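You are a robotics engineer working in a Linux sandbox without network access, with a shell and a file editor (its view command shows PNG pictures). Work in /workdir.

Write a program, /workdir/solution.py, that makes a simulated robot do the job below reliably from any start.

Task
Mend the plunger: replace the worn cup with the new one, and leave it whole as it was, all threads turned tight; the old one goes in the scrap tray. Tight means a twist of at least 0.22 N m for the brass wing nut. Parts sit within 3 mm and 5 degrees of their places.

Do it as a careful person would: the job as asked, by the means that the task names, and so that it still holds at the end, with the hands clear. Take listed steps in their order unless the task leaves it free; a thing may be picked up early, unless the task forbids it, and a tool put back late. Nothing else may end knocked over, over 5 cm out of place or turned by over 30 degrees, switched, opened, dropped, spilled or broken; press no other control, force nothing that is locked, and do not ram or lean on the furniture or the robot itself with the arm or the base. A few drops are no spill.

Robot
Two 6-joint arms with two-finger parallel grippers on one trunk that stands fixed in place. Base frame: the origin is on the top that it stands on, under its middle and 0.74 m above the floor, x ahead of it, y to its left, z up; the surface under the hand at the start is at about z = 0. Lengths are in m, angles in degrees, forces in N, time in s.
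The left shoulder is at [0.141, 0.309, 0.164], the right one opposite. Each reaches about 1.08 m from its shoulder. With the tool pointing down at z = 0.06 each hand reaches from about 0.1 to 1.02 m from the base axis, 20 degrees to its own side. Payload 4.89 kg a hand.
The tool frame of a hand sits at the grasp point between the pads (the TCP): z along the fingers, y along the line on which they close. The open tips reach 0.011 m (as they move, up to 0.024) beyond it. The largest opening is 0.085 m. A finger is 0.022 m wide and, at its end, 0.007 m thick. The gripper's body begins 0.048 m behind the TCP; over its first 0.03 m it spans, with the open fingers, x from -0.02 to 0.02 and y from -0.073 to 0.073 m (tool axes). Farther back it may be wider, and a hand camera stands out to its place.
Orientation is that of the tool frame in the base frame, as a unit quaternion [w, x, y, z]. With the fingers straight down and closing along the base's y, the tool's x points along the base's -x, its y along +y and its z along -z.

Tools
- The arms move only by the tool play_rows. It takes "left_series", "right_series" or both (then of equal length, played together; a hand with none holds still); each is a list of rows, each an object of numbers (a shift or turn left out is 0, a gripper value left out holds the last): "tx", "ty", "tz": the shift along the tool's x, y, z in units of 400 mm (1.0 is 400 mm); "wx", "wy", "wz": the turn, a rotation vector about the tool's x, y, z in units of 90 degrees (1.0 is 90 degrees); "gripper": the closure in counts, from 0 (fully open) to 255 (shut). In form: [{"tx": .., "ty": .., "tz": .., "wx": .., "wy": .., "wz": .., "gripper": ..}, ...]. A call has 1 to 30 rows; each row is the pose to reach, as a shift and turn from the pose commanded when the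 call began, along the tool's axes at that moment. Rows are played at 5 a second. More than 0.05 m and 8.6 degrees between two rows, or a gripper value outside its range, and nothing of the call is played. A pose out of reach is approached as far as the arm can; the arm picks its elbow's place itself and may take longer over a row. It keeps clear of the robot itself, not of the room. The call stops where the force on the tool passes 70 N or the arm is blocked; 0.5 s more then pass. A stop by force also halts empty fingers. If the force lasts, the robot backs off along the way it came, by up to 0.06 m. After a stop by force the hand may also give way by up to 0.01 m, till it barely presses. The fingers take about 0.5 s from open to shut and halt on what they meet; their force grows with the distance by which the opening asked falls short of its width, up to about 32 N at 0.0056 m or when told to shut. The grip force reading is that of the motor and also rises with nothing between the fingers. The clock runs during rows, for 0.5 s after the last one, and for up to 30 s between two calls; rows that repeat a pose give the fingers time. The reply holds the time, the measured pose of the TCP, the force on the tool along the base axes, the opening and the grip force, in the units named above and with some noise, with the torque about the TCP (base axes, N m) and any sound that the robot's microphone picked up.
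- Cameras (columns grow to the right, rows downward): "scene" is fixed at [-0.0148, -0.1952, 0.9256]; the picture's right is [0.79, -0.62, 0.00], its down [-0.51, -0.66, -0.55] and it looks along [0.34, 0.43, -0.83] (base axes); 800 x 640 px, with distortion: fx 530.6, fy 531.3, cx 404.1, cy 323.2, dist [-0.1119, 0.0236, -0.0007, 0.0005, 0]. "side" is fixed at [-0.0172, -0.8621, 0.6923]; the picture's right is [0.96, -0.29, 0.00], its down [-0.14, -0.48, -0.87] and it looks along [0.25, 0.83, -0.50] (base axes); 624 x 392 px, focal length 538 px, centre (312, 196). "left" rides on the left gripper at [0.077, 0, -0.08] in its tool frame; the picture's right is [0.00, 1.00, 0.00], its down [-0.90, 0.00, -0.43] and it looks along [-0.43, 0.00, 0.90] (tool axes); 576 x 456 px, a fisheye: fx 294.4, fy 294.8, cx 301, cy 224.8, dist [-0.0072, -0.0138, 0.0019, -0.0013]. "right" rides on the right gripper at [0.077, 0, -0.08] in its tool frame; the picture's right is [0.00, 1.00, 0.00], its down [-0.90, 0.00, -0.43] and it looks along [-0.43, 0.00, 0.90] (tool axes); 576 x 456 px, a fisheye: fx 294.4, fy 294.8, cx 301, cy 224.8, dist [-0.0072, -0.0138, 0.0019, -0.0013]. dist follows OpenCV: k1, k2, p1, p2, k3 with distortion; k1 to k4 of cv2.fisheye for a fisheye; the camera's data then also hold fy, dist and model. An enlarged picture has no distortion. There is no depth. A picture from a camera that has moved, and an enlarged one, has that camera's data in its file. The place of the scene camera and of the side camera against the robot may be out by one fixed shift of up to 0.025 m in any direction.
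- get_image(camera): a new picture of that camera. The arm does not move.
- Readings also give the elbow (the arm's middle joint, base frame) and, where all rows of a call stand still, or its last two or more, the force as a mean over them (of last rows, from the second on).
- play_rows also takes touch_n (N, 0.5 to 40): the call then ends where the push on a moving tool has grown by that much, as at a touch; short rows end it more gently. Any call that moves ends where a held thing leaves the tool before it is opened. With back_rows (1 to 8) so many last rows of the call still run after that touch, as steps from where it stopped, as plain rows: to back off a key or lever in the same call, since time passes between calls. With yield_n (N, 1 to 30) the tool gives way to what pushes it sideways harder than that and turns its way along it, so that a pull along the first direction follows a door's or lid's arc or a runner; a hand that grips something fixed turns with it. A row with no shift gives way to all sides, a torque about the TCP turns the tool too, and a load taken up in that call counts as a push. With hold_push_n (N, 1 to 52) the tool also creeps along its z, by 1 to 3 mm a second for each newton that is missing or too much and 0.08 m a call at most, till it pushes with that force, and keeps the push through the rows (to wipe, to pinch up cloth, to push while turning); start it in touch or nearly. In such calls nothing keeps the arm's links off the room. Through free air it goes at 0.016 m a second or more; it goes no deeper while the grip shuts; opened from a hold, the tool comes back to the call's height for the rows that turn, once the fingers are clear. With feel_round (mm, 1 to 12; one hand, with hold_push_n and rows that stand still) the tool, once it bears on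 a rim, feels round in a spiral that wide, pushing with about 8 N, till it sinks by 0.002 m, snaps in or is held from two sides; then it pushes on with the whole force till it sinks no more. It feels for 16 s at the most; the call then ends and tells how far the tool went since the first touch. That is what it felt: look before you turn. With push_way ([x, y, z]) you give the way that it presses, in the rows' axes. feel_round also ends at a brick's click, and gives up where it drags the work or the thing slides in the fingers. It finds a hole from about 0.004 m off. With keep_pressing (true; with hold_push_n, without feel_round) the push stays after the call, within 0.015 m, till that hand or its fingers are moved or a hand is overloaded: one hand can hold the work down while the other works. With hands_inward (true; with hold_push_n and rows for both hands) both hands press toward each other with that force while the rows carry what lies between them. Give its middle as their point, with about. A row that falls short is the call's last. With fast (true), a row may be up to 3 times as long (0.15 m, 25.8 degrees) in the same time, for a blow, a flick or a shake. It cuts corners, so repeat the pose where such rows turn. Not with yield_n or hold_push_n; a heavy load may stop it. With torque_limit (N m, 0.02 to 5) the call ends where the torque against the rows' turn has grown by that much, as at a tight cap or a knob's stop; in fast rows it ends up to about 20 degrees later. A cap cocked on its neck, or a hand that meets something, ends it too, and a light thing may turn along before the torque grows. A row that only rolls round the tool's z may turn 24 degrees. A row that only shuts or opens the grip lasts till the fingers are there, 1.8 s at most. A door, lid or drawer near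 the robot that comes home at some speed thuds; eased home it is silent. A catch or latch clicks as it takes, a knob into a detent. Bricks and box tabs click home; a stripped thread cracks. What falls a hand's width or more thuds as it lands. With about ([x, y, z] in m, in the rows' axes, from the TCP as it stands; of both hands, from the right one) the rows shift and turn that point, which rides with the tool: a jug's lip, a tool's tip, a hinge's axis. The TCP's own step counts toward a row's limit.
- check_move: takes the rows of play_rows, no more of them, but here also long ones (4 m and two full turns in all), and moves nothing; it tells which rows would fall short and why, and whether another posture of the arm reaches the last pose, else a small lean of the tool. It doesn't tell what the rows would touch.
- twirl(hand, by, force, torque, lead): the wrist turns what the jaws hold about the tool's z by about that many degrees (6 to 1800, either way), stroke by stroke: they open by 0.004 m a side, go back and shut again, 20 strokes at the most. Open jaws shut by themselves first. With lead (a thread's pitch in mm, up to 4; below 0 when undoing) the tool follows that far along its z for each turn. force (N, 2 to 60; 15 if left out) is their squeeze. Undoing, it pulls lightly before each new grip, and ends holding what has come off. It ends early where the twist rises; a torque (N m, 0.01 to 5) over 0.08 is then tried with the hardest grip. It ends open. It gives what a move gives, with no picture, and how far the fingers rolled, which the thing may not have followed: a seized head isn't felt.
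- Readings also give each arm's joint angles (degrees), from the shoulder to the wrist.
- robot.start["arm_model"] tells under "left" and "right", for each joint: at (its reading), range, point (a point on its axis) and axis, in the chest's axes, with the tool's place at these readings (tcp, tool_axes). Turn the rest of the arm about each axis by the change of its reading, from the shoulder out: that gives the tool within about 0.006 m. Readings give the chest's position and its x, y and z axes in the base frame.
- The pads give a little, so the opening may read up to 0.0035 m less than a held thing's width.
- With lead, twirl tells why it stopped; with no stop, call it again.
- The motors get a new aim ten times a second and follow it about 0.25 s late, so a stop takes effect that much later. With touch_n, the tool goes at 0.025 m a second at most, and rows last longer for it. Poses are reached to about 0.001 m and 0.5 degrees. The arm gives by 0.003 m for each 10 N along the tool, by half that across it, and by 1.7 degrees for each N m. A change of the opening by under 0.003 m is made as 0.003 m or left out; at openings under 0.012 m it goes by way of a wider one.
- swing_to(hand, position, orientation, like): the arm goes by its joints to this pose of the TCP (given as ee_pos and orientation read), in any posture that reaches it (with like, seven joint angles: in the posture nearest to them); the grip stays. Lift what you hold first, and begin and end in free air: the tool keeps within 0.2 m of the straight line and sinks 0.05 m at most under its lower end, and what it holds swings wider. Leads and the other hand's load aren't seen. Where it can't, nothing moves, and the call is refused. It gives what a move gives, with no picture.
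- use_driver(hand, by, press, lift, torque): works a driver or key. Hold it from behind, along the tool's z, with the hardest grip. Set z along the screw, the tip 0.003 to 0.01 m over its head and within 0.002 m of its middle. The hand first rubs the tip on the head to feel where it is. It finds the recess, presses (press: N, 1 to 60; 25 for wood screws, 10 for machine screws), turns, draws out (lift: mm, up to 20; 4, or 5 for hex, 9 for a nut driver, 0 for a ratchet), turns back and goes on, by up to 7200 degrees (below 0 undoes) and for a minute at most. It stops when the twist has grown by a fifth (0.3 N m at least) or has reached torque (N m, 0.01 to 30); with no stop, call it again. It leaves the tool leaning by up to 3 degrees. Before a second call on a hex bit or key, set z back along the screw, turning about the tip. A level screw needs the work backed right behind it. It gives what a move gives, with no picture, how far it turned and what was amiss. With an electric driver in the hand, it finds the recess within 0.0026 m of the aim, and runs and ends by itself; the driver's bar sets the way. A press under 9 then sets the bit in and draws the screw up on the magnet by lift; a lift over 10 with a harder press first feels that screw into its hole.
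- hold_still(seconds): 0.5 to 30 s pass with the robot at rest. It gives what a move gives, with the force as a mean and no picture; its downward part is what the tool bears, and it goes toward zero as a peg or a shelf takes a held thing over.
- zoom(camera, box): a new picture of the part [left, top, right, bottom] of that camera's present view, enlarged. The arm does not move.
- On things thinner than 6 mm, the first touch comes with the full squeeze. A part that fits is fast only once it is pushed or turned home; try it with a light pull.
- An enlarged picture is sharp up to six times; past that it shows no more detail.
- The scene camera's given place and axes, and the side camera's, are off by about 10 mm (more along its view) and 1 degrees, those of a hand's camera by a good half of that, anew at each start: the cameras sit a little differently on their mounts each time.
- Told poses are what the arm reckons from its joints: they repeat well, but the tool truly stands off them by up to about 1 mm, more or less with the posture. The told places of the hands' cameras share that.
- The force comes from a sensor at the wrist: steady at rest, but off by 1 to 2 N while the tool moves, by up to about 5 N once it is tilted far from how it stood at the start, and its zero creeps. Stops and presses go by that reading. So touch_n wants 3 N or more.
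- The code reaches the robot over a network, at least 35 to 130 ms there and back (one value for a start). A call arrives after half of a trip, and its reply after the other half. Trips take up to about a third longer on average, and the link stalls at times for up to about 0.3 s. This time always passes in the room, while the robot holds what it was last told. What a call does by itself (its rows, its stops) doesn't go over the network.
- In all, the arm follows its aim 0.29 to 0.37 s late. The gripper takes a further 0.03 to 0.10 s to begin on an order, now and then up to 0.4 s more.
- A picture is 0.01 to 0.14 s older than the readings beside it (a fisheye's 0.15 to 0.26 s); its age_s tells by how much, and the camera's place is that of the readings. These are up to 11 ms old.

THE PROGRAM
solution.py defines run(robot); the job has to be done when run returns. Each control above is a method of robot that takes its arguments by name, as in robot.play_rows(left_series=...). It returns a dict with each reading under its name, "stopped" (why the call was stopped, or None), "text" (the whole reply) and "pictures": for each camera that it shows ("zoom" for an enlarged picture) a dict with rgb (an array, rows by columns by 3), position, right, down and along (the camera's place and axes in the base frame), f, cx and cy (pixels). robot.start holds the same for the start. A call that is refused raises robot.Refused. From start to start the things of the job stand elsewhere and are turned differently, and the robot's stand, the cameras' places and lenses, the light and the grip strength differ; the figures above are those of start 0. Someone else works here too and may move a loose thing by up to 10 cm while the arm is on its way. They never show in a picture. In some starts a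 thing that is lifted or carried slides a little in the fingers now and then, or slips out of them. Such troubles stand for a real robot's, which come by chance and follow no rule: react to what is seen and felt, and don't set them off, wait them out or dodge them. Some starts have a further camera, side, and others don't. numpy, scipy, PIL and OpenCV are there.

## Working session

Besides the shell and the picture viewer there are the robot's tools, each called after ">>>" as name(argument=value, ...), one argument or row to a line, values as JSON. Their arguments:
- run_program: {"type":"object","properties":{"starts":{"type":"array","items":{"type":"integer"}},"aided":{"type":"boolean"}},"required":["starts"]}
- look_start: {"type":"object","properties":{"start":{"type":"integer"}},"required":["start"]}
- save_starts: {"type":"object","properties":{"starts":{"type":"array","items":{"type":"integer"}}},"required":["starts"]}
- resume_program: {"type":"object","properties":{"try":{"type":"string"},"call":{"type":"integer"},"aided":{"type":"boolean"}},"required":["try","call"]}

Start 0 reads:
clock: 0.0
left_ee_pos: [0.5193, 0.5891, 0.3432]
left_orientation: [0.0, 0.001, 1.0, 0.0]
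left_ft_force: [0.0, 0.0, 0.0]
left_ft_torque: [0.0, 0.0, 0.0]
left_gripper_width: 0.0853
left_gripper_force: 0.0
left_joint angles: [-36.1, -2.8, 0.0, 93.3, 90.5, 90.0, -36.2]
left_elbow: [0.047, 0.402, 0.5888]
right_ee_pos: [0.3883, 0.0196, 0.3801]
right_orientation: [0.0, 0.0, 1.0, -0.001]
right_ft_force: [0.0, 0.0, 0.0]
right_ft_torque: [0.0, 0.0, 0.0]
right_gripper_width: 0.0853
right_gripper_force: 0.0
right_joint angles: [39.1, 5.6, 0.0, 79.2, 84.8, 90.0, 39.1]
right_elbow: [0.088, -0.388, 0.587]
chest position: [-0.0, -0.0001, 0.164]
chest axes: [[1.0, 0.0, 0.0], [0.0, 1.0, 0.0], [0.0, 0.0, 1.0]]
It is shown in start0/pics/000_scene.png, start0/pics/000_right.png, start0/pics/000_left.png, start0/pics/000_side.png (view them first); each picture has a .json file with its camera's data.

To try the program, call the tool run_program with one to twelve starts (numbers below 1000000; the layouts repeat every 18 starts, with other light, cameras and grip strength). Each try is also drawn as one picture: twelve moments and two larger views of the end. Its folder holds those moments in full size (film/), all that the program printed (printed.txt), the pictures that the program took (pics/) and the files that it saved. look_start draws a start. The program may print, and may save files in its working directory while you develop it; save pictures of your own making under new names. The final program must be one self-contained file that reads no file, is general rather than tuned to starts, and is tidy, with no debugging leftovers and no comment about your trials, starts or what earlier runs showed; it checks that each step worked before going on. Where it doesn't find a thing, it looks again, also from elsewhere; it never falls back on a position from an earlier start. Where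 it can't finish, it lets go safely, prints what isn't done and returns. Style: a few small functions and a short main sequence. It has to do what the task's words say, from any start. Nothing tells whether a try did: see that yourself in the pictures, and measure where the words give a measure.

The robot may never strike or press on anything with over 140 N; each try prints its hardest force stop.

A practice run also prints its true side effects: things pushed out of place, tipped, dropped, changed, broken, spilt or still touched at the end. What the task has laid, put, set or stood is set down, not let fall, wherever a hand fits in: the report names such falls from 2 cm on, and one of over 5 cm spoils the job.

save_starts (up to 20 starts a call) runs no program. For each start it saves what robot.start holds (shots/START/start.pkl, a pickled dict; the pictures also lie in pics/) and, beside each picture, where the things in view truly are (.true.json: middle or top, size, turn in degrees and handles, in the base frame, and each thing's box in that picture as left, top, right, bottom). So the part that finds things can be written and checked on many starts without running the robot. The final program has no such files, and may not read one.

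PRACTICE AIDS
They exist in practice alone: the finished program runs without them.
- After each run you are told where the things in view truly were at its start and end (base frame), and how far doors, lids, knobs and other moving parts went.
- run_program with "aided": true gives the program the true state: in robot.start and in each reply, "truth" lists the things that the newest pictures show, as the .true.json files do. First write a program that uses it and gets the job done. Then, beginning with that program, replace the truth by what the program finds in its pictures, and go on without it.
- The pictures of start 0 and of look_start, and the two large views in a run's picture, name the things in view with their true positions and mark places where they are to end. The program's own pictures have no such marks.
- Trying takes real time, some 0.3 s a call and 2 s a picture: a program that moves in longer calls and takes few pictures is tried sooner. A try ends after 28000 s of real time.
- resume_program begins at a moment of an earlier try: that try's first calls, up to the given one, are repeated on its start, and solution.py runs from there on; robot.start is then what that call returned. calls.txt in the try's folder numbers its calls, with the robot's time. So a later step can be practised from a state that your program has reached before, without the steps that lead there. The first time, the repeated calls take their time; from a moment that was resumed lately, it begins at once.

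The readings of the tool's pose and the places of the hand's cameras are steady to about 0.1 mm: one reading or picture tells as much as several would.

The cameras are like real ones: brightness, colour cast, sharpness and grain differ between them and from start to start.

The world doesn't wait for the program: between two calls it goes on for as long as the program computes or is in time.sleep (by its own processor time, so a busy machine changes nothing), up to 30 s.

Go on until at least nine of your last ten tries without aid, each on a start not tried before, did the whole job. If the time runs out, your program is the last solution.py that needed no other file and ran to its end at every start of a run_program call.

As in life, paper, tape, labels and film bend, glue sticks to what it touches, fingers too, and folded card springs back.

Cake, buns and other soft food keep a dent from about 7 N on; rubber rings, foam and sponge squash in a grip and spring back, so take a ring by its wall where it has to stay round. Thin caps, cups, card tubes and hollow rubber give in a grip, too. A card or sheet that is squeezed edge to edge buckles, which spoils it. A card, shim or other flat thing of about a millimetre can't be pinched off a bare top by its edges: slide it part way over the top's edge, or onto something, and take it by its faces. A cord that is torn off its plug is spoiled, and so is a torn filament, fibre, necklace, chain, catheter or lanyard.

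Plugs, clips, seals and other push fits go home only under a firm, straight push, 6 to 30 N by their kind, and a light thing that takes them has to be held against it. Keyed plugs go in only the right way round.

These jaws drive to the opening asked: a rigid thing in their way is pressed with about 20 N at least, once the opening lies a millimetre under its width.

```bash
cd /workdir; ls -laR . | head -50; for f in start0/pics/*.json; do echo $f; cat $f; echo; done; nproc; free -g; python3 -c "import cv2, scipy, numpy; print(cv2.__version__, scipy.__version__, numpy.__version__)"; pip list 2>/dev/null
```

```text
.:
total 16
drwxr-xr-x  4 agent agent 4096 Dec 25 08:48 .
drwxr-xr-x 22 root  root  4096 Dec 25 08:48 ..
drwxr-xr-x  2 agent agent 4096 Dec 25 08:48 pics
drwxr-xr-x  3 agent agent 4096 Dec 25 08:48 start0

./pics:
total 8
drwxr-xr-x 2 agent agent 4096 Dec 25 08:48 .
drwxr-xr-x 4 agent agent 4096 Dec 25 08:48 ..

./start0:
total 12
drwxr-xr-x 3 agent agent 4096 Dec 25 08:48 .
drwxr-xr-x 4 agent agent 4096 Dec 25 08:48 ..
drwxr-xr-x 2 agent agent 4096 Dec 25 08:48 pics

./start0/pics:
total 1748
drwxr-xr-x 2 agent agent   4096 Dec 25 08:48 .
drwxr-xr-x 3 agent agent   4096 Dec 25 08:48 ..
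-rw-r--r-- 1 agent agent    274 Jan  1  1970 000_left.json
-rw-r--r-- 1 agent agent 350342 Jan  1  1970 000_left.png
-rw-r--r-- 1 agent agent    275 Jan  1  1970 000_right.json
-rw-r--r-- 1 agent agent 341702 Jan  1  1970 000_right.png
-rw-r--r-- 1 agent agent    279 Jan  1  1970 000_scene.json
-rw-r--r-- 1 agent agent 758154 Jan  1  1970 000_scene.png
-rw-r--r-- 1 agent agent    199 Jan  1  1970 000_side.json
-rw-r--r-- 1 agent agent 306138 Jan  1  1970 000_side.png
start0/pics/000_left.json
{"position": [0.4426, 0.5902, 0.4231], "right": [0.0022, 1.0, 0.0007], "down": [0.9021, -0.0022, 0.4316], "along": [0.4316, -0.0004, -0.9021], "f": 294.4, "cx": 301.0, "cy": 224.8, "fy": 294.8, "dist": [-0.0072, -0.0138, 0.0019, -0.0013], "model": "fisheye", "age_s": 0.176}
start0/pics/000_right.json
{"position": [0.3119, 0.0201, 0.4599], "right": [0.0004, 1.0, -0.0003], "down": [0.9023, -0.0002, 0.4312], "along": [0.4312, -0.0004, -0.9023], "f": 294.4, "cx": 301.0, "cy": 224.8, "fy": 294.8, "dist": [-0.0072, -0.0138, 0.0019, -0.0013], "model": "fisheye", "age_s": 0.247}
start0/pics/000_scene.json
{"position": [-0.0148, -0.1952, 0.9256], "right": [0.7864, -0.6177, 0.0], "down": [-0.5149, -0.6556, -0.5523], "along": [0.3411, 0.4343, -0.8337], "f": 530.6, "cx": 404.1, "cy": 323.2, "fy": 531.3, "dist": [-0.1119, 0.0236, -0.0007, 0.0005, 0], "model": "radial", "age_s": 0.035}
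start0/pics/000_side.json
{"position": [-0.0172, -0.8621, 0.6923], "right": [0.9584, -0.2854, 0.0], "down": [-0.1431, -0.4805, -0.8652], "along": [0.2469, 0.8292, -0.5014], "f": 538.5, "cx": 312.0, "cy": 196.0, "age_s": 0.04}
2
               total        used        free      shared  buff/cache   available
Mem:               3           0           3           0           0           3
Swap:              0           0           0
4.12.0 1.16.1 2.3.5
```

View /workdir/start0/pics/000_scene.png

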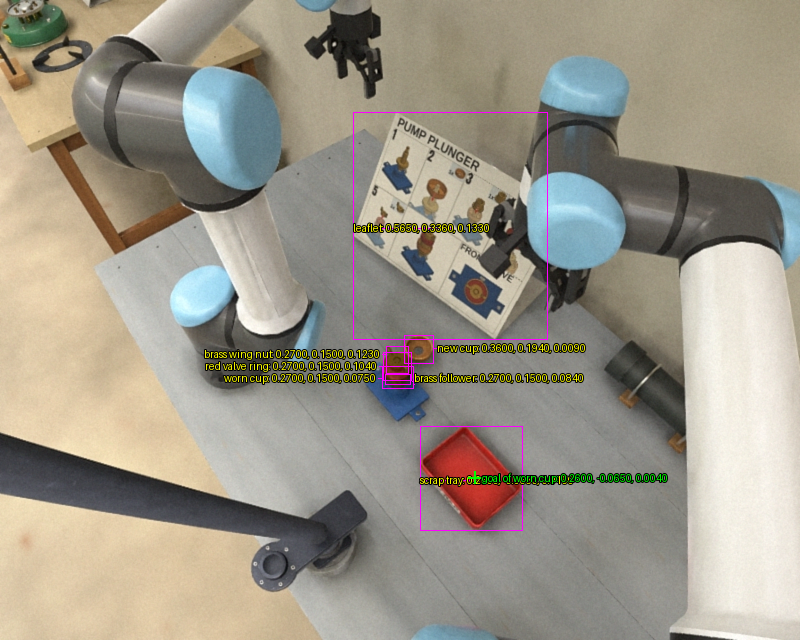

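View /workdir/start0/pics/000_right.png

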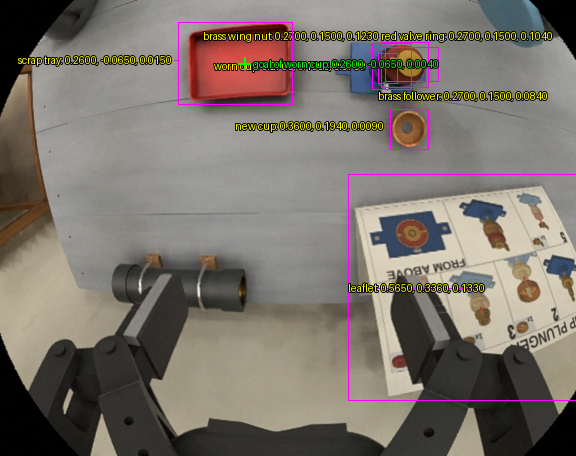

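View /workdir/start0/pics/000_left.png

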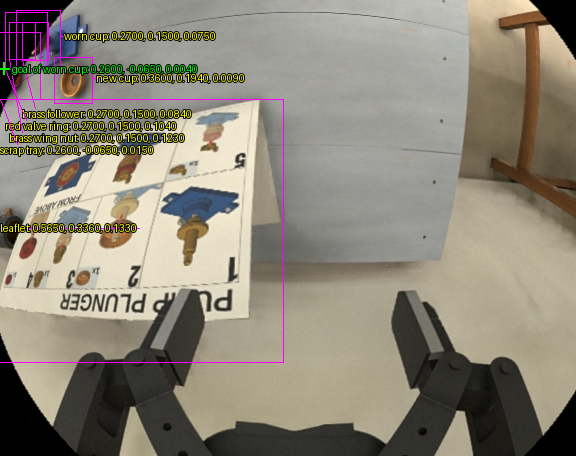

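View /workdir/start0/pics/000_side.png

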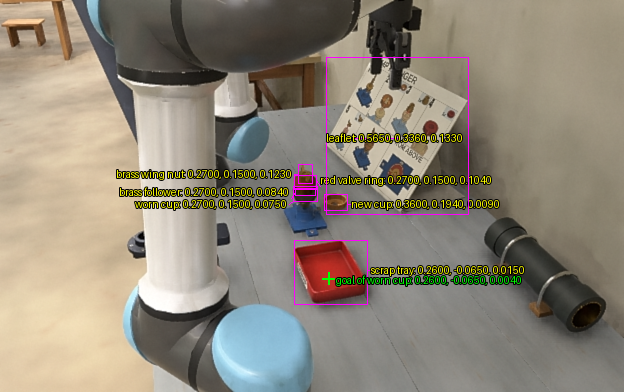

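>>> save_starts(
  starts=[0,1,2,3,4,5,6,7,8,9,10,11,12,13,14,15,16,17],
)

```text
shots/0: start.pkl, pics/000_scene.true.json, pics/000_right.true.json, pics/000_left.true.json, pics/000_side.true.json
shots/1: start.pkl, pics/000_scene.true.json, pics/000_right.true.json, pics/000_left.true.json, pics/000_side.true.json
shots/2: start.pkl, pics/000_scene.true.json, pics/000_right.true.json, pics/000_left.true.json, pics/000_side.true.json
shots/3: start.pkl, pics/000_scene.true.json, pics/000_right.true.json, pics/000_left.true.json, pics/000_side.true.json
shots/4: start.pkl, pics/000_scene.true.json, pics/000_right.true.json, pics/000_left.true.json, pics/000_side.true.json
shots/5: start.pkl, pics/000_scene.true.json, pics/000_right.true.json, pics/000_left.true.json, pics/000_side.true.json
shots/6: start.pkl, pics/000_scene.true.json, pics/000_right.true.json, pics/000_left.true.json, pics/000_side.true.json
shots/7: start.pkl, pics/000_scene.true.json, pics/000_right.true.json, pics/000_left.true.json, pics/000_side.true.json
shots/8: start.pkl, pics/000_scene.true.json, pics/000_right.true.json, pics/000_left.true.json, pics/000_side.true.json
shots/9: start.pkl, pics/000_scene.true.json, pics/000_right.true.json, pics/000_left.true.json, pics/000_side.true.json
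shots/10: start.pkl, pics/000_scene.true.json, pics/000_right.true.json, pics/000_left.true.json, pics/000_side.true.json
shots/11: start.pkl, pics/000_scene.true.json, pics/000_right.true.json, pics/000_left.true.json, pics/000_side.true.json
shots/12: start.pkl, pics/000_scene.true.json, pics/000_right.true.json, pics/000_left.true.json, pics/000_side.true.json
shots/13: start.pkl, pics/000_scene.true.json, pics/000_right.true.json, pics/000_left.true.json, pics/000_side.true.json
shots/14: start.pkl, pics/000_scene.true.json, pics/000_right.true.json, pics/000_left.true.json, pics/000_side.true.json
shots/15: start.pkl, pics/000_scene.true.json, pics/000_right.true.json, pics/000_left.true.json, pics/000_side.true.json
shots/16: start.pkl, pics/000_scene.true.json, pics/000_right.true.json, pics/000_left.true.json, pics/000_side.true.json
shots/17: start.pkl, pics/000_scene.true.json, pics/000_right.true.json, pics/000_left.true.json, pics/000_side.true.json
```

```bash
cd /workdir; ls -R shots/0; cat shots/0/pics/000_scene.true.json; echo; python3 -c "
import pickle, numpy as np
s=pickle.load(open('shots/0/start.pkl','rb'))
for k,v in s.items():
    if k=='pictures':
        for c,p in v.items():
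            print(c,{a:(b if a!='rgb' else b.shape) for a,b in p.items()})
    else: print(k,':',v)
"
```

```text
shots/0:
pics
start.pkl

shots/0/pics:
000_left.json
000_left.png
000_left.true.json
000_right.json
000_right.png
000_right.true.json
000_scene.json
000_scene.png
000_scene.true.json
000_side.json
000_side.png
000_side.true.json
{"time_s": 0.0, "things": [{"name": "new cup", "centre": [0.36, 0.194, 0.009], "size": [0.057, 0.057, 0.017], "yaw": 0.0, "tilt": 0, "foot_top_z": [0.0, 0.017], "box": [404, 335, 433, 363]}, {"name": "brass follower", "centre": [0.27, 0.15, 0.084], "size": [0.045, 0.045, 0.028], "yaw": -90.0, "tilt": 0, "foot_top_z": [0.07, 0.098], "box": [385, 374, 410, 384]}, {"name": "red valve ring", "centre": [0.27, 0.15, 0.104], "size": [0.05, 0.05, 0.012], "yaw": -90.0, "tilt": 0, "foot_top_z": [0.098, 0.11], "box": [383, 352, 411, 380]}, {"name": "brass wing nut", "centre": [0.27, 0.15, 0.123], "size": [0.054, 0.032, 0.026], "yaw": -90.0, "tilt": 0, "foot_top_z": [0.11, 0.136], "box": [386, 346, 408, 373]}, {"name": "worn cup", "centre": [0.27, 0.15, 0.075], "size": [0.057, 0.057, 0.017], "yaw": -90.0, "tilt": 0, "foot_top_z": [0.066, 0.083], "box": [382, 366, 413, 388]}, {"name": "scrap", "top": [0.26, -0.065, 0.004], "size": [0.144, 0.104], "yaw": -90.0}, {"name": "leaflet", "centre": [0.565, 0.336, 0.133], "size": [0.42, 0.193, 0.265], "yaw": -82.0, "tilt": 0, "foot_top_z": [0.0, 0.265], "box": [353, 112, 547, 339]}, {"name": "scrap tray", "centre": [0.26, -0.065, 0.015], "size": [0.15, 0.11, 0.03], "yaw": -90.0, "tilt": 0, "foot_top_z": [0.0, 0.03], "box": [420, 426, 522, 530]}]}
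stopped : None
text : clock: 0.0
left_ee_pos: [0.5193, 0.5891, 0.3432]
left_orientation: [0.0, 0.001, 1.0, 0.0]
left_ft_force: [0.0, 0.0, 0.0]
left_ft_torque: [0.0, 0.0, 0.0]
left_gripper_width: 0.0853
left_gripper_force: 0.0
left_joint angles: [-36.1, -2.8, 0.0, 93.3, 90.5, 90.0, -36.2]
left_elbow: [0.047, 0.402, 0.5888]
right_ee_pos: [0.3883, 0.0196, 0.3801]
right_orientation: [0.0, 0.0, 1.0, -0.001]
right_ft_force: [0.0, 0.0, 0.0]
right_ft_torque: [0.0, 0.0, 0.0]
right_gripper_width: 0.0853
right_gripper_force: 0.0
right_joint angles: [39.1, 5.6, 0.0, 79.2, 84.8, 90.0, 39.1]
right_elbow: [0.088, -0.388, 0.587]
chest position: [-0.0, -0.0001, 0.164]
chest axes: [[1.0, 0.0, 0.0], [0.0, 1.0, 0.0], [0.0, 0.0, 1.0]]
clock : 0.0
left_ee_pos : [0.5193, 0.5891, 0.3432]
left_orientation : [0.0, 0.001, 1.0, 0.0]
left_ft_force : [0.0, 0.0, 0.0]
left_ft_torque : [0.0, 0.0, 0.0]
left_gripper_width : 0.0853
left_gripper_force : 0.0
left_joint angles : [-36.1, -2.8, 0.0, 93.3, 90.5, 90.0, -36.2]
left_elbow : [0.047, 0.402, 0.5888]
right_ee_pos : [0.3883, 0.0196, 0.3801]
right_orientation : [0.0, 0.0, 1.0, -0.001]
right_ft_force : [0.0, 0.0, 0.0]
right_ft_torque : [0.0, 0.0, 0.0]
right_gripper_width : 0.0853
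right_gripper_force : 0.0
right_joint angles : [39.1, 5.6, 0.0, 79.2, 84.8, 90.0, 39.1]
right_elbow : [0.088, -0.388, 0.587]
chest position : [-0.0, -0.0001, 0.164]
chest axes : [[1.0, 0.0, 0.0], [0.0, 1.0, 0.0], [0.0, 0.0, 1.0]]
scene {'position': array([-0.0148, -0.1952,  0.9256]), 'right': array([ 0.7864, -0.6177,  0.    ]), 'down': array([-0.5149, -0.6556, -0.5523]), 'along': array([ 0.3411,  0.4343, -0.8337]), 'f': 530.6, 'cx': 404.1, 'cy': 323.2, 'fy': 531.3, 'dist': array([-0.1119,  0.0236, -0.0007,  0.0005,  0.    ]), 'model': 'radial', 'age_s': 0.035, 'rgb': (640, 800, 3)}
right {'position': array([0.3119, 0.0201, 0.4599]), 'right': array([ 4.e-04,  1.e+00, -3.e-04]), 'down': array([ 9.023e-01, -2.000e-04,  4.312e-01]), 'along': array([ 4.312e-01, -4.000e-04, -9.023e-01]), 'f': 294.4, 'cx': 301.0, 'cy': 224.8, 'fy': 294.8, 'dist': array([-0.0072, -0.0138,  0.0019, -0.0013]), 'model': 'fisheye', 'age_s': 0.247, 'rgb': (456, 576, 3)}
left {'position': array([0.4426, 0.5902, 0.4231]), 'right': array([2.2e-03, 1.0e+00, 7.0e-04]), 'down': array([ 0.9021, -0.0022,  0.4316]), 'along': array([ 4.316e-01, -4.000e-04, -9.021e-01]), 'f': 294.4, 'cx': 301.0, 'cy': 224.8, 'fy': 294.8, 'dist': array([-0.0072, -0.0138,  0.0019, -0.0013]), 'model': 'fisheye', 'age_s': 0.176, 'rgb': (456, 576, 3)}
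side {'position': array([-0.0172, -0.8621,  0.6923]), 'right': array([ 0.9584, -0.2854,  0.    ]), 'down': array([-0.1431, -0.4805, -0.8652]), 'along': array([ 0.2469,  0.8292, -0.5014]), 'f': 538.5, 'cx': 312.0, 'cy': 196.0, 'age_s': 0.04, 'rgb': (392, 624, 3)}
arm_model : {'left': {'at': [-36.1, -2.85, 0.0, 93.34, 90.49, 89.98, -36.21], 'range': [[-170.0, 170.0], [-95.0, 112.0], [0.0, 0.0], [2.0, 164.0], [-66.0, 273.0], [-170.0, 170.0], [-175.0, 175.0]], 'point': [[0.06, 0.42, 0.0], [0.1413, 0.3085, 0.0], [0.1413, 0.3085, 0.0], [0.0471, 0.4019, 0.4245], [0.3638, 0.6329, 0.4211], [0.4386, 0.5303, 0.4211], [0.5194, 0.5892, 0.3211]], 'axis': [[0.0, 0.0, -1.0], [-0.5893, 0.8079, 0.0], [0.0, 0.0, 0.0], [-0.5893, 0.8079, 0.0], [0.5893, -0.8079, 0.0], [0.8079, 0.5893, 0.0], [-0.0002, 0.0003, 1.0]], 'slides': [False, False, False, False, False, False, False], 'tcp': [0.5194, 0.5891, 0.1791], 'tool_axes': [[-1.0, 0.0019, -0.0002], [0.0019, 1.0, -0.0003], [0.0002, -0.0003, -1.0]]}, 'right': {'at': [39.14, 5.64, 0.0, 79.2, 84.8, 90.04, 39.14], 'range': [[-170.0, 170.0], [-95.0, 112.0], [0.0, 0.0], [2.0, 164.0], [-66.0, 273.0], [-170.0, 170.0], [-175.0, 175.0]], 'point': [[0.06, -0.42, 0.0], [-0.0271, -0.313, 0.0], [-0.0271, -0.313, 0.0], [0.088, -0.3882, 0.423], [0.3908, -0.1418, 0.4582], [0.3106, -0.0433, 0.4582], [0.3881, 0.0198, 0.3581]], 'axis': [[0.0, 0.0, 1.0], [-0.6313, 0.7756, 0.0], [0.0, 0.0, 0.0], [-0.6313, 0.7756, 0.0], [0.6313, -0.7756, 0.0], [-0.7756, -0.6313, 0.0008], [-0.0002, -0.001, -1.0]], 'slides': [False, False, False, False, False, False, False], 'tcp': [0.3881, 0.0196, 0.2161], 'tool_axes': [[-1.0, 0.0, 0.0002], [0.0, 1.0, -0.001], [-0.0002, -0.001, -1.0]]}}
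```

```bash
cd /workdir; python3 -c "
import pickle, json, glob, numpy as np
for i in range(18):
    s=pickle.load(open(f'shots/{i}/start.pkl','rb'))
    th={}
    for f in glob.glob(f'shots/{i}/pics/*.true.json'):
        for t in json.load(open(f))['things']: th[t['name']]=t
    print('START',i,list(s['pictures']), s['left_ee_pos'],s['right_ee_pos'], s['chest position'], s['pictures']['scene']['position'])
    for n,t in sorted(th.items()):
        print('   ',n,t.get('centre',t.get('top')),t['size'],t['yaw'],t.get('foot_top_z'))
"
python3 -c "
import cv2, numpy as np
for k in range(3):
    ims=[cv2.imread(f'/workdir/shots/{i}/pics/000_scene.png') for i in range(6*k,6*k+6)]
    ims=[cv2.resize(i,(660,528),interpolation=cv2.INTER_AREA) for i in ims]
    cv2.imwrite(f'/tmp/m{k}.png',np.vstack([np.hstack(ims[:3]),np.hstack(ims[3:])]))
"
```

```text
START 0 ['scene', 'right', 'left', 'side'] [0.5193, 0.5891, 0.3432] [0.3883, 0.0196, 0.3801] [-0.0, -0.0001, 0.164] [-0.0148 -0.1952  0.9256]
    brass follower [0.27, 0.15, 0.084] [0.045, 0.045, 0.028] -90.0 [0.07, 0.098]
    brass wing nut [0.27, 0.15, 0.123] [0.054, 0.032, 0.026] -90.0 [0.11, 0.136]
    leaflet [0.565, 0.336, 0.133] [0.42, 0.193, 0.265] -82.0 [0.0, 0.265]
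    new cup [0.36, 0.194, 0.009] [0.057, 0.057, 0.017] 0.0 [0.0, 0.017]
    red valve ring [0.27, 0.15, 0.104] [0.05, 0.05, 0.012] -90.0 [0.098, 0.11]
    scrap [0.26, -0.065, 0.004] [0.144, 0.104] -90.0 None
    scrap tray [0.26, -0.065, 0.015] [0.15, 0.11, 0.03] -90.0 [0.0, 0.03]
    worn cup [0.27, 0.15, 0.075] [0.057, 0.057, 0.017] -90.0 [0.066, 0.083]
START 1 ['scene', 'right', 'left', 'side'] [0.4536, 0.4886, 0.3732] [0.5131, -0.2821, 0.3728] [0.0, -0.0, 0.1641] [-0.095   0.0032  0.7976]
    brass follower [0.17, 0.15, 0.084] [0.045, 0.045, 0.028] -90.0 [0.07, 0.098]
    brass wing nut [0.17, 0.15, 0.123] [0.054, 0.032, 0.026] -90.0 [0.11, 0.136]
    leaflet [0.407, 0.396, 0.133] [0.42, 0.193, 0.265] -109.0 [0.0, 0.265]
    new cup [0.134, 0.266, 0.009] [0.057, 0.057, 0.017] -151.0 [0.0, 0.017]
    red valve ring [0.17, 0.15, 0.104] [0.05, 0.05, 0.012] -90.0 [0.098, 0.11]
    scrap [0.16, -0.065, 0.004] [0.144, 0.104] -90.0 None
    worn cup [0.17, 0.15, 0.075] [0.057, 0.057, 0.017] -90.0 [0.066, 0.083]
START 2 ['scene', 'right', 'left', 'side'] [0.5435, 0.5944, 0.3154] [0.3855, 0.0467, 0.4191] [0.0001, 0.0001, 0.1639] [-0.5561 -0.4678  0.8553]
    brass follower [0.22, 0.15, 0.084] [0.045, 0.045, 0.028] -90.0 [0.07, 0.098]
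    brass wing nut [0.22, 0.15, 0.123] [0.054, 0.032, 0.026] -90.0 [0.11, 0.136]
    leaflet [0.516, 0.178, 0.133] [0.42, 0.193, 0.265] -103.0 [0.0, 0.265]
    new cup [0.196, 0.28, 0.009] [0.057, 0.057, 0.017] -12.0 [0.0, 0.017]
    red valve ring [0.22, 0.15, 0.104] [0.05, 0.05, 0.012] -90.0 [0.098, 0.11]
    scrap [0.21, -0.065, 0.004] [0.144, 0.104] -90.0 None
    worn cup [0.22, 0.15, 0.075] [0.057, 0.057, 0.017] -90.0 [0.066, 0.083]
START 3 ['scene', 'right', 'left', 'side'] [0.6037, 0.3776, 0.372] [0.471, -0.0577, 0.3882] [0.0002, -0.0001, 0.164] [0.4006 0.8213 0.677 ]
    brass follower [0.27, 0.05, 0.084] [0.045, 0.045, 0.028] -90.0 [0.07, 0.098]
    brass wing nut [0.27, 0.05, 0.123] [0.054, 0.032, 0.026] -90.0 [0.11, 0.136]
    leaflet [0.51, 0.286, 0.133] [0.42, 0.193, 0.265] -84.0 [0.0, 0.265]
    new cup [0.198, 0.303, 0.009] [0.057, 0.057, 0.017] 95.0 [0.0, 0.017]
    red valve ring [0.27, 0.05, 0.104] [0.05, 0.05, 0.012] -90.0 [0.098, 0.11]
    scrap [0.26, -0.165, 0.004] [0.144, 0.104] -90.0 None
    scrap tray [0.26, -0.165, 0.015] [0.15, 0.11, 0.03] -90.0 [0.0, 0.03]
    worn cup [0.27, 0.05, 0.075] [0.057, 0.057, 0.017] -90.0 [0.066, 0.083]
START 4 ['scene', 'right', 'left', 'side'] [0.5027, 0.2497, 0.3436] [0.529, -0.1865, 0.3302] [0.0001, 0.0, 0.164] [ 0.4254 -0.6211  0.6988]
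    brass follower [0.12, 0.05, 0.084] [0.045, 0.045, 0.028] -90.0 [0.07, 0.098]
    brass wing nut [0.12, 0.05, 0.123] [0.054, 0.032, 0.026] -90.0 [0.11, 0.136]
    leaflet [0.39, 0.192, 0.133] [0.42, 0.193, 0.265] -108.0 [0.0, 0.265]
    new cup [-0.002, 0.111, 0.009] [0.057, 0.057, 0.017] 153.0 [0.0, 0.017]
    red valve ring [0.12, 0.05, 0.104] [0.05, 0.05, 0.012] -90.0 [0.098, 0.11]
    scrap [0.11, -0.165, 0.004] [0.144, 0.104] -90.0 None
    worn cup [0.12, 0.05, 0.075] [0.057, 0.057, 0.017] -90.0 [0.066, 0.083]
START 5 ['scene', 'right', 'left', 'side'] [0.4725, 0.302, 0.3334] [0.5293, -0.1858, 0.3856] [0.0001, -0.0, 0.1641] [-0.07   -0.018   0.8174]
    brass follower [0.12, 0.05, 0.084] [0.045, 0.045, 0.028] -90.0 [0.07, 0.098]
    brass wing nut [0.12, 0.05, 0.123] [0.054, 0.032, 0.026] -90.0 [0.11, 0.136]
    leaflet [0.385, 0.15, 0.133] [0.42, 0.193, 0.265] -88.0 [0.0, 0.265]
    new cup [0.232, 0.116, 0.009] [0.057, 0.057, 0.017] -163.0 [0.0, 0.017]
    red valve ring [0.12, 0.05, 0.104] [0.05, 0.05, 0.012] -90.0 [0.098, 0.11]
    scrap [0.11, -0.165, 0.004] [0.144, 0.104] -90.0 None
    worn cup [0.12, 0.05, 0.075] [0.057, 0.057, 0.017] -90.0 [0.066, 0.083]
START 6 ['scene', 'right', 'left', 'side'] [0.5314, 0.556, 0.36] [0.5131, -0.282, 0.3611] [-0.0003, -0.0001, 0.164] [-0.0946  0.0174  0.7991]
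    brass follower [0.12, 0.1, 0.084] [0.045, 0.045, 0.028] -90.0 [0.07, 0.098]
    brass wing nut [0.12, 0.1, 0.123] [0.054, 0.032, 0.026] -90.0 [0.11, 0.136]
    new cup [0.122, 0.29, 0.009] [0.057, 0.057, 0.017] -164.0 [0.0, 0.017]
    red valve ring [0.12, 0.1, 0.104] [0.05, 0.05, 0.012] -90.0 [0.098, 0.11]
    scrap [0.11, -0.115, 0.004] [0.144, 0.104] -90.0 None
    worn cup [0.12, 0.1, 0.075] [0.057, 0.057, 0.017] -90.0 [0.066, 0.083]
START 7 ['scene', 'right', 'left', 'side'] [0.3899, 0.5589, 0.4179] [0.3883, 0.0102, 0.3642] [0.0, -0.0001, 0.1639] [-0.0965 -0.5681  1.1319]
    brass follower [0.17, 0.15, 0.084] [0.045, 0.045, 0.028] -90.0 [0.07, 0.098]
    brass wing nut [0.17, 0.15, 0.123] [0.054, 0.032, 0.026] -90.0 [0.11, 0.136]
    leaflet [0.444, 0.357, 0.133] [0.42, 0.193, 0.265] -79.0 [0.0, 0.265]
    new cup [0.258, 0.237, 0.009] [0.057, 0.057, 0.017] -10.0 [0.0, 0.017]
    red valve ring [0.17, 0.15, 0.104] [0.05, 0.05, 0.012] -90.0 [0.098, 0.11]
    scrap [0.16, -0.065, 0.004] [0.144, 0.104] -90.0 None
    scrap tray [0.16, -0.065, 0.015] [0.15, 0.11, 0.03] -90.0 [0.0, 0.03]
    worn cup [0.17, 0.15, 0.075] [0.057, 0.057, 0.017] -90.0 [0.066, 0.083]
START 8 ['scene', 'right', 'left', 'side'] [0.4996, 0.2555, 0.42] [0.5323, -0.1774, 0.3168] [0.0001, 0.0001, 0.1641] [-0.015   0.6347  0.6881]
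    brass follower [0.22, 0.1, 0.084] [0.045, 0.045, 0.028] -90.0 [0.07, 0.098]
    brass wing nut [0.22, 0.1, 0.123] [0.054, 0.032, 0.026] -90.0 [0.11, 0.136]
    leaflet [0.547, 0.14, 0.133] [0.42, 0.193, 0.265] -91.0 [0.0, 0.265]
    new cup [0.328, 0.009, 0.009] [0.057, 0.057, 0.017] 15.0 [0.0, 0.017]
    red valve ring [0.22, 0.1, 0.104] [0.05, 0.05, 0.012] -90.0 [0.098, 0.11]
    scrap [0.21, -0.115, 0.004] [0.144, 0.104] -90.0 None
    worn cup [0.22, 0.1, 0.075] [0.057, 0.057, 0.017] -90.0 [0.066, 0.083]
START 9 ['scene', 'right', 'left', 'side'] [0.6216, 0.5187, 0.3141] [0.5523, -0.0995, 0.3134] [-0.0002, -0.0001, 0.1638] [-0.2584 -0.4455  0.8177]
    brass follower [0.22, 0.1, 0.084] [0.045, 0.045, 0.028] -90.0 [0.07, 0.098]
    brass wing nut [0.22, 0.1, 0.123] [0.054, 0.032, 0.026] -90.0 [0.11, 0.136]
    leaflet [0.464, 0.262, 0.133] [0.42, 0.193, 0.265] -92.0 [0.0, 0.265]
    new cup [0.023, 0.124, 0.009] [0.057, 0.057, 0.017] -143.0 [0.0, 0.017]
    red valve ring [0.22, 0.1, 0.104] [0.05, 0.05, 0.012] -90.0 [0.098, 0.11]
    scrap [0.21, -0.115, 0.004] [0.144, 0.104] -90.0 None
    worn cup [0.22, 0.1, 0.075] [0.057, 0.057, 0.017] -90.0 [0.066, 0.083]
START 10 ['scene', 'right', 'left', 'side'] [0.5146, 0.5629, 0.3301] [0.5611, -0.0172, 0.3545] [-0.0, -0.0001, 0.1641] [-0.1939 -0.273   0.8238]
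    brass follower [0.27, 0.1, 0.084] [0.045, 0.045, 0.028] -90.0 [0.07, 0.098]
    brass wing nut [0.27, 0.1, 0.123] [0.054, 0.032, 0.026] -90.0 [0.11, 0.136]
    leaflet [0.566, 0.193, 0.133] [0.42, 0.193, 0.265] -90.0 [0.0, 0.265]
    new cup [0.191, 0.271, 0.009] [0.057, 0.057, 0.017] -137.0 [0.0, 0.017]
    red valve ring [0.27, 0.1, 0.104] [0.05, 0.05, 0.012] -90.0 [0.098, 0.11]
    scrap [0.26, -0.115, 0.004] [0.144, 0.104] -90.0 None
    worn cup [0.27, 0.1, 0.075] [0.057, 0.057, 0.017] -90.0 [0.066, 0.083]
START 11 ['scene', 'right', 'left', 'side'] [0.5382, 0.2691, 0.4027] [0.5227, -0.2041, 0.3473] [-0.0001, 0.0002, 0.1641] [-0.0884  0.0047  0.8016]
    brass follower [0.27, 0.05, 0.084] [0.045, 0.045, 0.028] -90.0 [0.07, 0.098]
    brass wing nut [0.27, 0.05, 0.123] [0.054, 0.032, 0.026] -90.0 [0.11, 0.136]
    leaflet [0.509, 0.184, 0.133] [0.42, 0.193, 0.265] -89.0 [0.0, 0.265]
    new cup [0.133, 0.091, 0.009] [0.057, 0.057, 0.017] -32.0 [0.0, 0.017]
    red valve ring [0.27, 0.05, 0.104] [0.05, 0.05, 0.012] -90.0 [0.098, 0.11]
    scrap [0.26, -0.165, 0.004] [0.144, 0.104] -90.0 None
    scrap tray [0.26, -0.165, 0.015] [0.15, 0.11, 0.03] -90.0 [0.0, 0.03]
    worn cup [0.27, 0.05, 0.075] [0.057, 0.057, 0.017] -90.0 [0.066, 0.083]
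START 12 ['scene', 'right', 'left', 'side'] [0.5442, 0.3123, 0.3995] [0.5506, -0.1076, 0.32] [-0.0, 0.0, 0.1642] [ 0.279  -0.656   1.1795]
    brass follower [0.27, 0.05, 0.084] [0.045, 0.045, 0.028] -90.0 [0.07, 0.098]
    brass wing nut [0.27, 0.05, 0.123] [0.054, 0.032, 0.026] -90.0 [0.11, 0.136]
    leaflet [0.511, 0.078, 0.133] [0.42, 0.193, 0.265] -84.0 [0.0, 0.265]
    new cup [0.23, 0.284, 0.009] [0.057, 0.057, 0.017] 157.0 [0.0, 0.017]
    red valve ring [0.27, 0.05, 0.104] [0.05, 0.05, 0.012] -90.0 [0.098, 0.11]
    scrap [0.26, -0.165, 0.004] [0.144, 0.104] -90.0 None
    scrap tray [0.26, -0.165, 0.015] [0.15, 0.11, 0.03] -90.0 [0.0, 0.03]
    worn cup [0.27, 0.05, 0.075] [0.057, 0.057, 0.017] -90.0 [0.066, 0.083]
START 13 ['scene', 'right', 'left', 'side'] [0.5293, 0.5832, 0.3639] [0.3883, 0.0129, 0.3763] [0.0001, -0.0002, 0.1638] [ 0.6102 -0.4972  0.674 ]
    brass follower [0.27, 0.1, 0.084] [0.045, 0.045, 0.028] -90.0 [0.07, 0.098]
    brass wing nut [0.27, 0.1, 0.123] [0.054, 0.032, 0.026] -90.0 [0.11, 0.136]
    leaflet [0.53, 0.215, 0.133] [0.42, 0.193, 0.265] -93.0 [0.0, 0.265]
    new cup [0.238, 0.326, 0.009] [0.057, 0.057, 0.017] -16.0 [0.0, 0.017]
    red valve ring [0.27, 0.1, 0.104] [0.05, 0.05, 0.012] -90.0 [0.098, 0.11]
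    scrap [0.26, -0.115, 0.004] [0.144, 0.104] -90.0 None
    scrap tray [0.26, -0.115, 0.015] [0.15, 0.11, 0.03] -90.0 [0.0, 0.03]
    worn cup [0.27, 0.1, 0.075] [0.057, 0.057, 0.017] -90.0 [0.066, 0.083]
START 14 ['scene', 'right', 'left', 'side'] [0.522, 0.5077, 0.3465] [0.5578, -0.0604, 0.3622] [-0.0001, -0.0001, 0.164] [ 0.1831 -0.3782  0.8643]
    brass follower [0.27, 0.1, 0.084] [0.045, 0.045, 0.028] -90.0 [0.07, 0.098]
    brass wing nut [0.27, 0.1, 0.123] [0.054, 0.032, 0.026] -90.0 [0.11, 0.136]
    leaflet [0.546, 0.142, 0.133] [0.42, 0.193, 0.265] -76.0 [0.0, 0.265]
    new cup [0.33, 0.238, 0.009] [0.057, 0.057, 0.017] -148.0 [0.0, 0.017]
    red valve ring [0.27, 0.1, 0.104] [0.05, 0.05, 0.012] -90.0 [0.098, 0.11]
    scrap [0.26, -0.115, 0.004] [0.144, 0.104] -90.0 None
    worn cup [0.27, 0.1, 0.075] [0.057, 0.057, 0.017] -90.0 [0.066, 0.083]
START 15 ['scene', 'right', 'left', 'side'] [0.362, 0.5306, 0.3672] [0.3872, 0.0302, 0.337] [-0.0, -0.0001, 0.164] [ 0.3905 -0.7011  0.938 ]
    brass follower [0.22, 0.15, 0.084] [0.045, 0.045, 0.028] -90.0 [0.07, 0.098]
    brass wing nut [0.22, 0.15, 0.123] [0.054, 0.032, 0.026] -90.0 [0.11, 0.136]
    leaflet [0.514, 0.328, 0.133] [0.42, 0.193, 0.265] -84.0 [0.0, 0.265]
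    new cup [0.167, 0.272, 0.009] [0.057, 0.057, 0.017] -75.0 [0.0, 0.017]
    red valve ring [0.22, 0.15, 0.104] [0.05, 0.05, 0.012] -90.0 [0.098, 0.11]
    scrap [0.21, -0.065, 0.004] [0.144, 0.104] -90.0 None
    scrap tray [0.21, -0.065, 0.015] [0.15, 0.11, 0.03] -90.0 [0.0, 0.03]
    worn cup [0.22, 0.15, 0.075] [0.057, 0.057, 0.017] -90.0 [0.066, 0.083]
START 16 ['scene', 'right', 'left', 'side'] [0.4897, 0.2735, 0.3703] [0.5227, -0.2033, 0.3843] [-0.0001, -0.0, 0.164] [-0.3149 -0.3626  0.7701]
    brass follower [0.12, 0.05, 0.084] [0.045, 0.045, 0.028] -90.0 [0.07, 0.098]
    brass wing nut [0.12, 0.05, 0.123] [0.054, 0.032, 0.026] -90.0 [0.11, 0.136]
    leaflet [0.421, 0.037, 0.133] [0.42, 0.193, 0.265] -98.0 [0.0, 0.265]
    new cup [0.219, 0.1, 0.009] [0.057, 0.057, 0.017] -143.0 [0.0, 0.017]
    red valve ring [0.12, 0.05, 0.104] [0.05, 0.05, 0.012] -90.0 [0.098, 0.11]
    scrap [0.11, -0.165, 0.004] [0.144, 0.104] -90.0 None
    worn cup [0.12, 0.05, 0.075] [0.057, 0.057, 0.017] -90.0 [0.066, 0.083]
START 17 ['scene', 'right', 'left', 'side'] [0.4286, 0.4265, 0.4146] [0.3873, -0.0306, 0.3838] [0.0, -0.0001, 0.164] [-0.496  -0.4124  0.7243]
    brass follower [0.12, 0.05, 0.084] [0.045, 0.045, 0.028] -90.0 [0.07, 0.098]
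    brass wing nut [0.12, 0.05, 0.123] [0.054, 0.032, 0.026] -90.0 [0.11, 0.136]
    leaflet [0.399, 0.055, 0.133] [0.42, 0.193, 0.265] -92.0 [0.0, 0.265]
    new cup [-0.003, 0.175, 0.009] [0.057, 0.057, 0.017] 93.0 [0.0, 0.017]
    red valve ring [0.12, 0.05, 0.104] [0.05, 0.05, 0.012] -90.0 [0.098, 0.11]
    scrap [0.11, -0.165, 0.004] [0.144, 0.104] -90.0 None
    worn cup [0.12, 0.05, 0.075] [0.057, 0.057, 0.017] -90.0 [0.066, 0.083]
```

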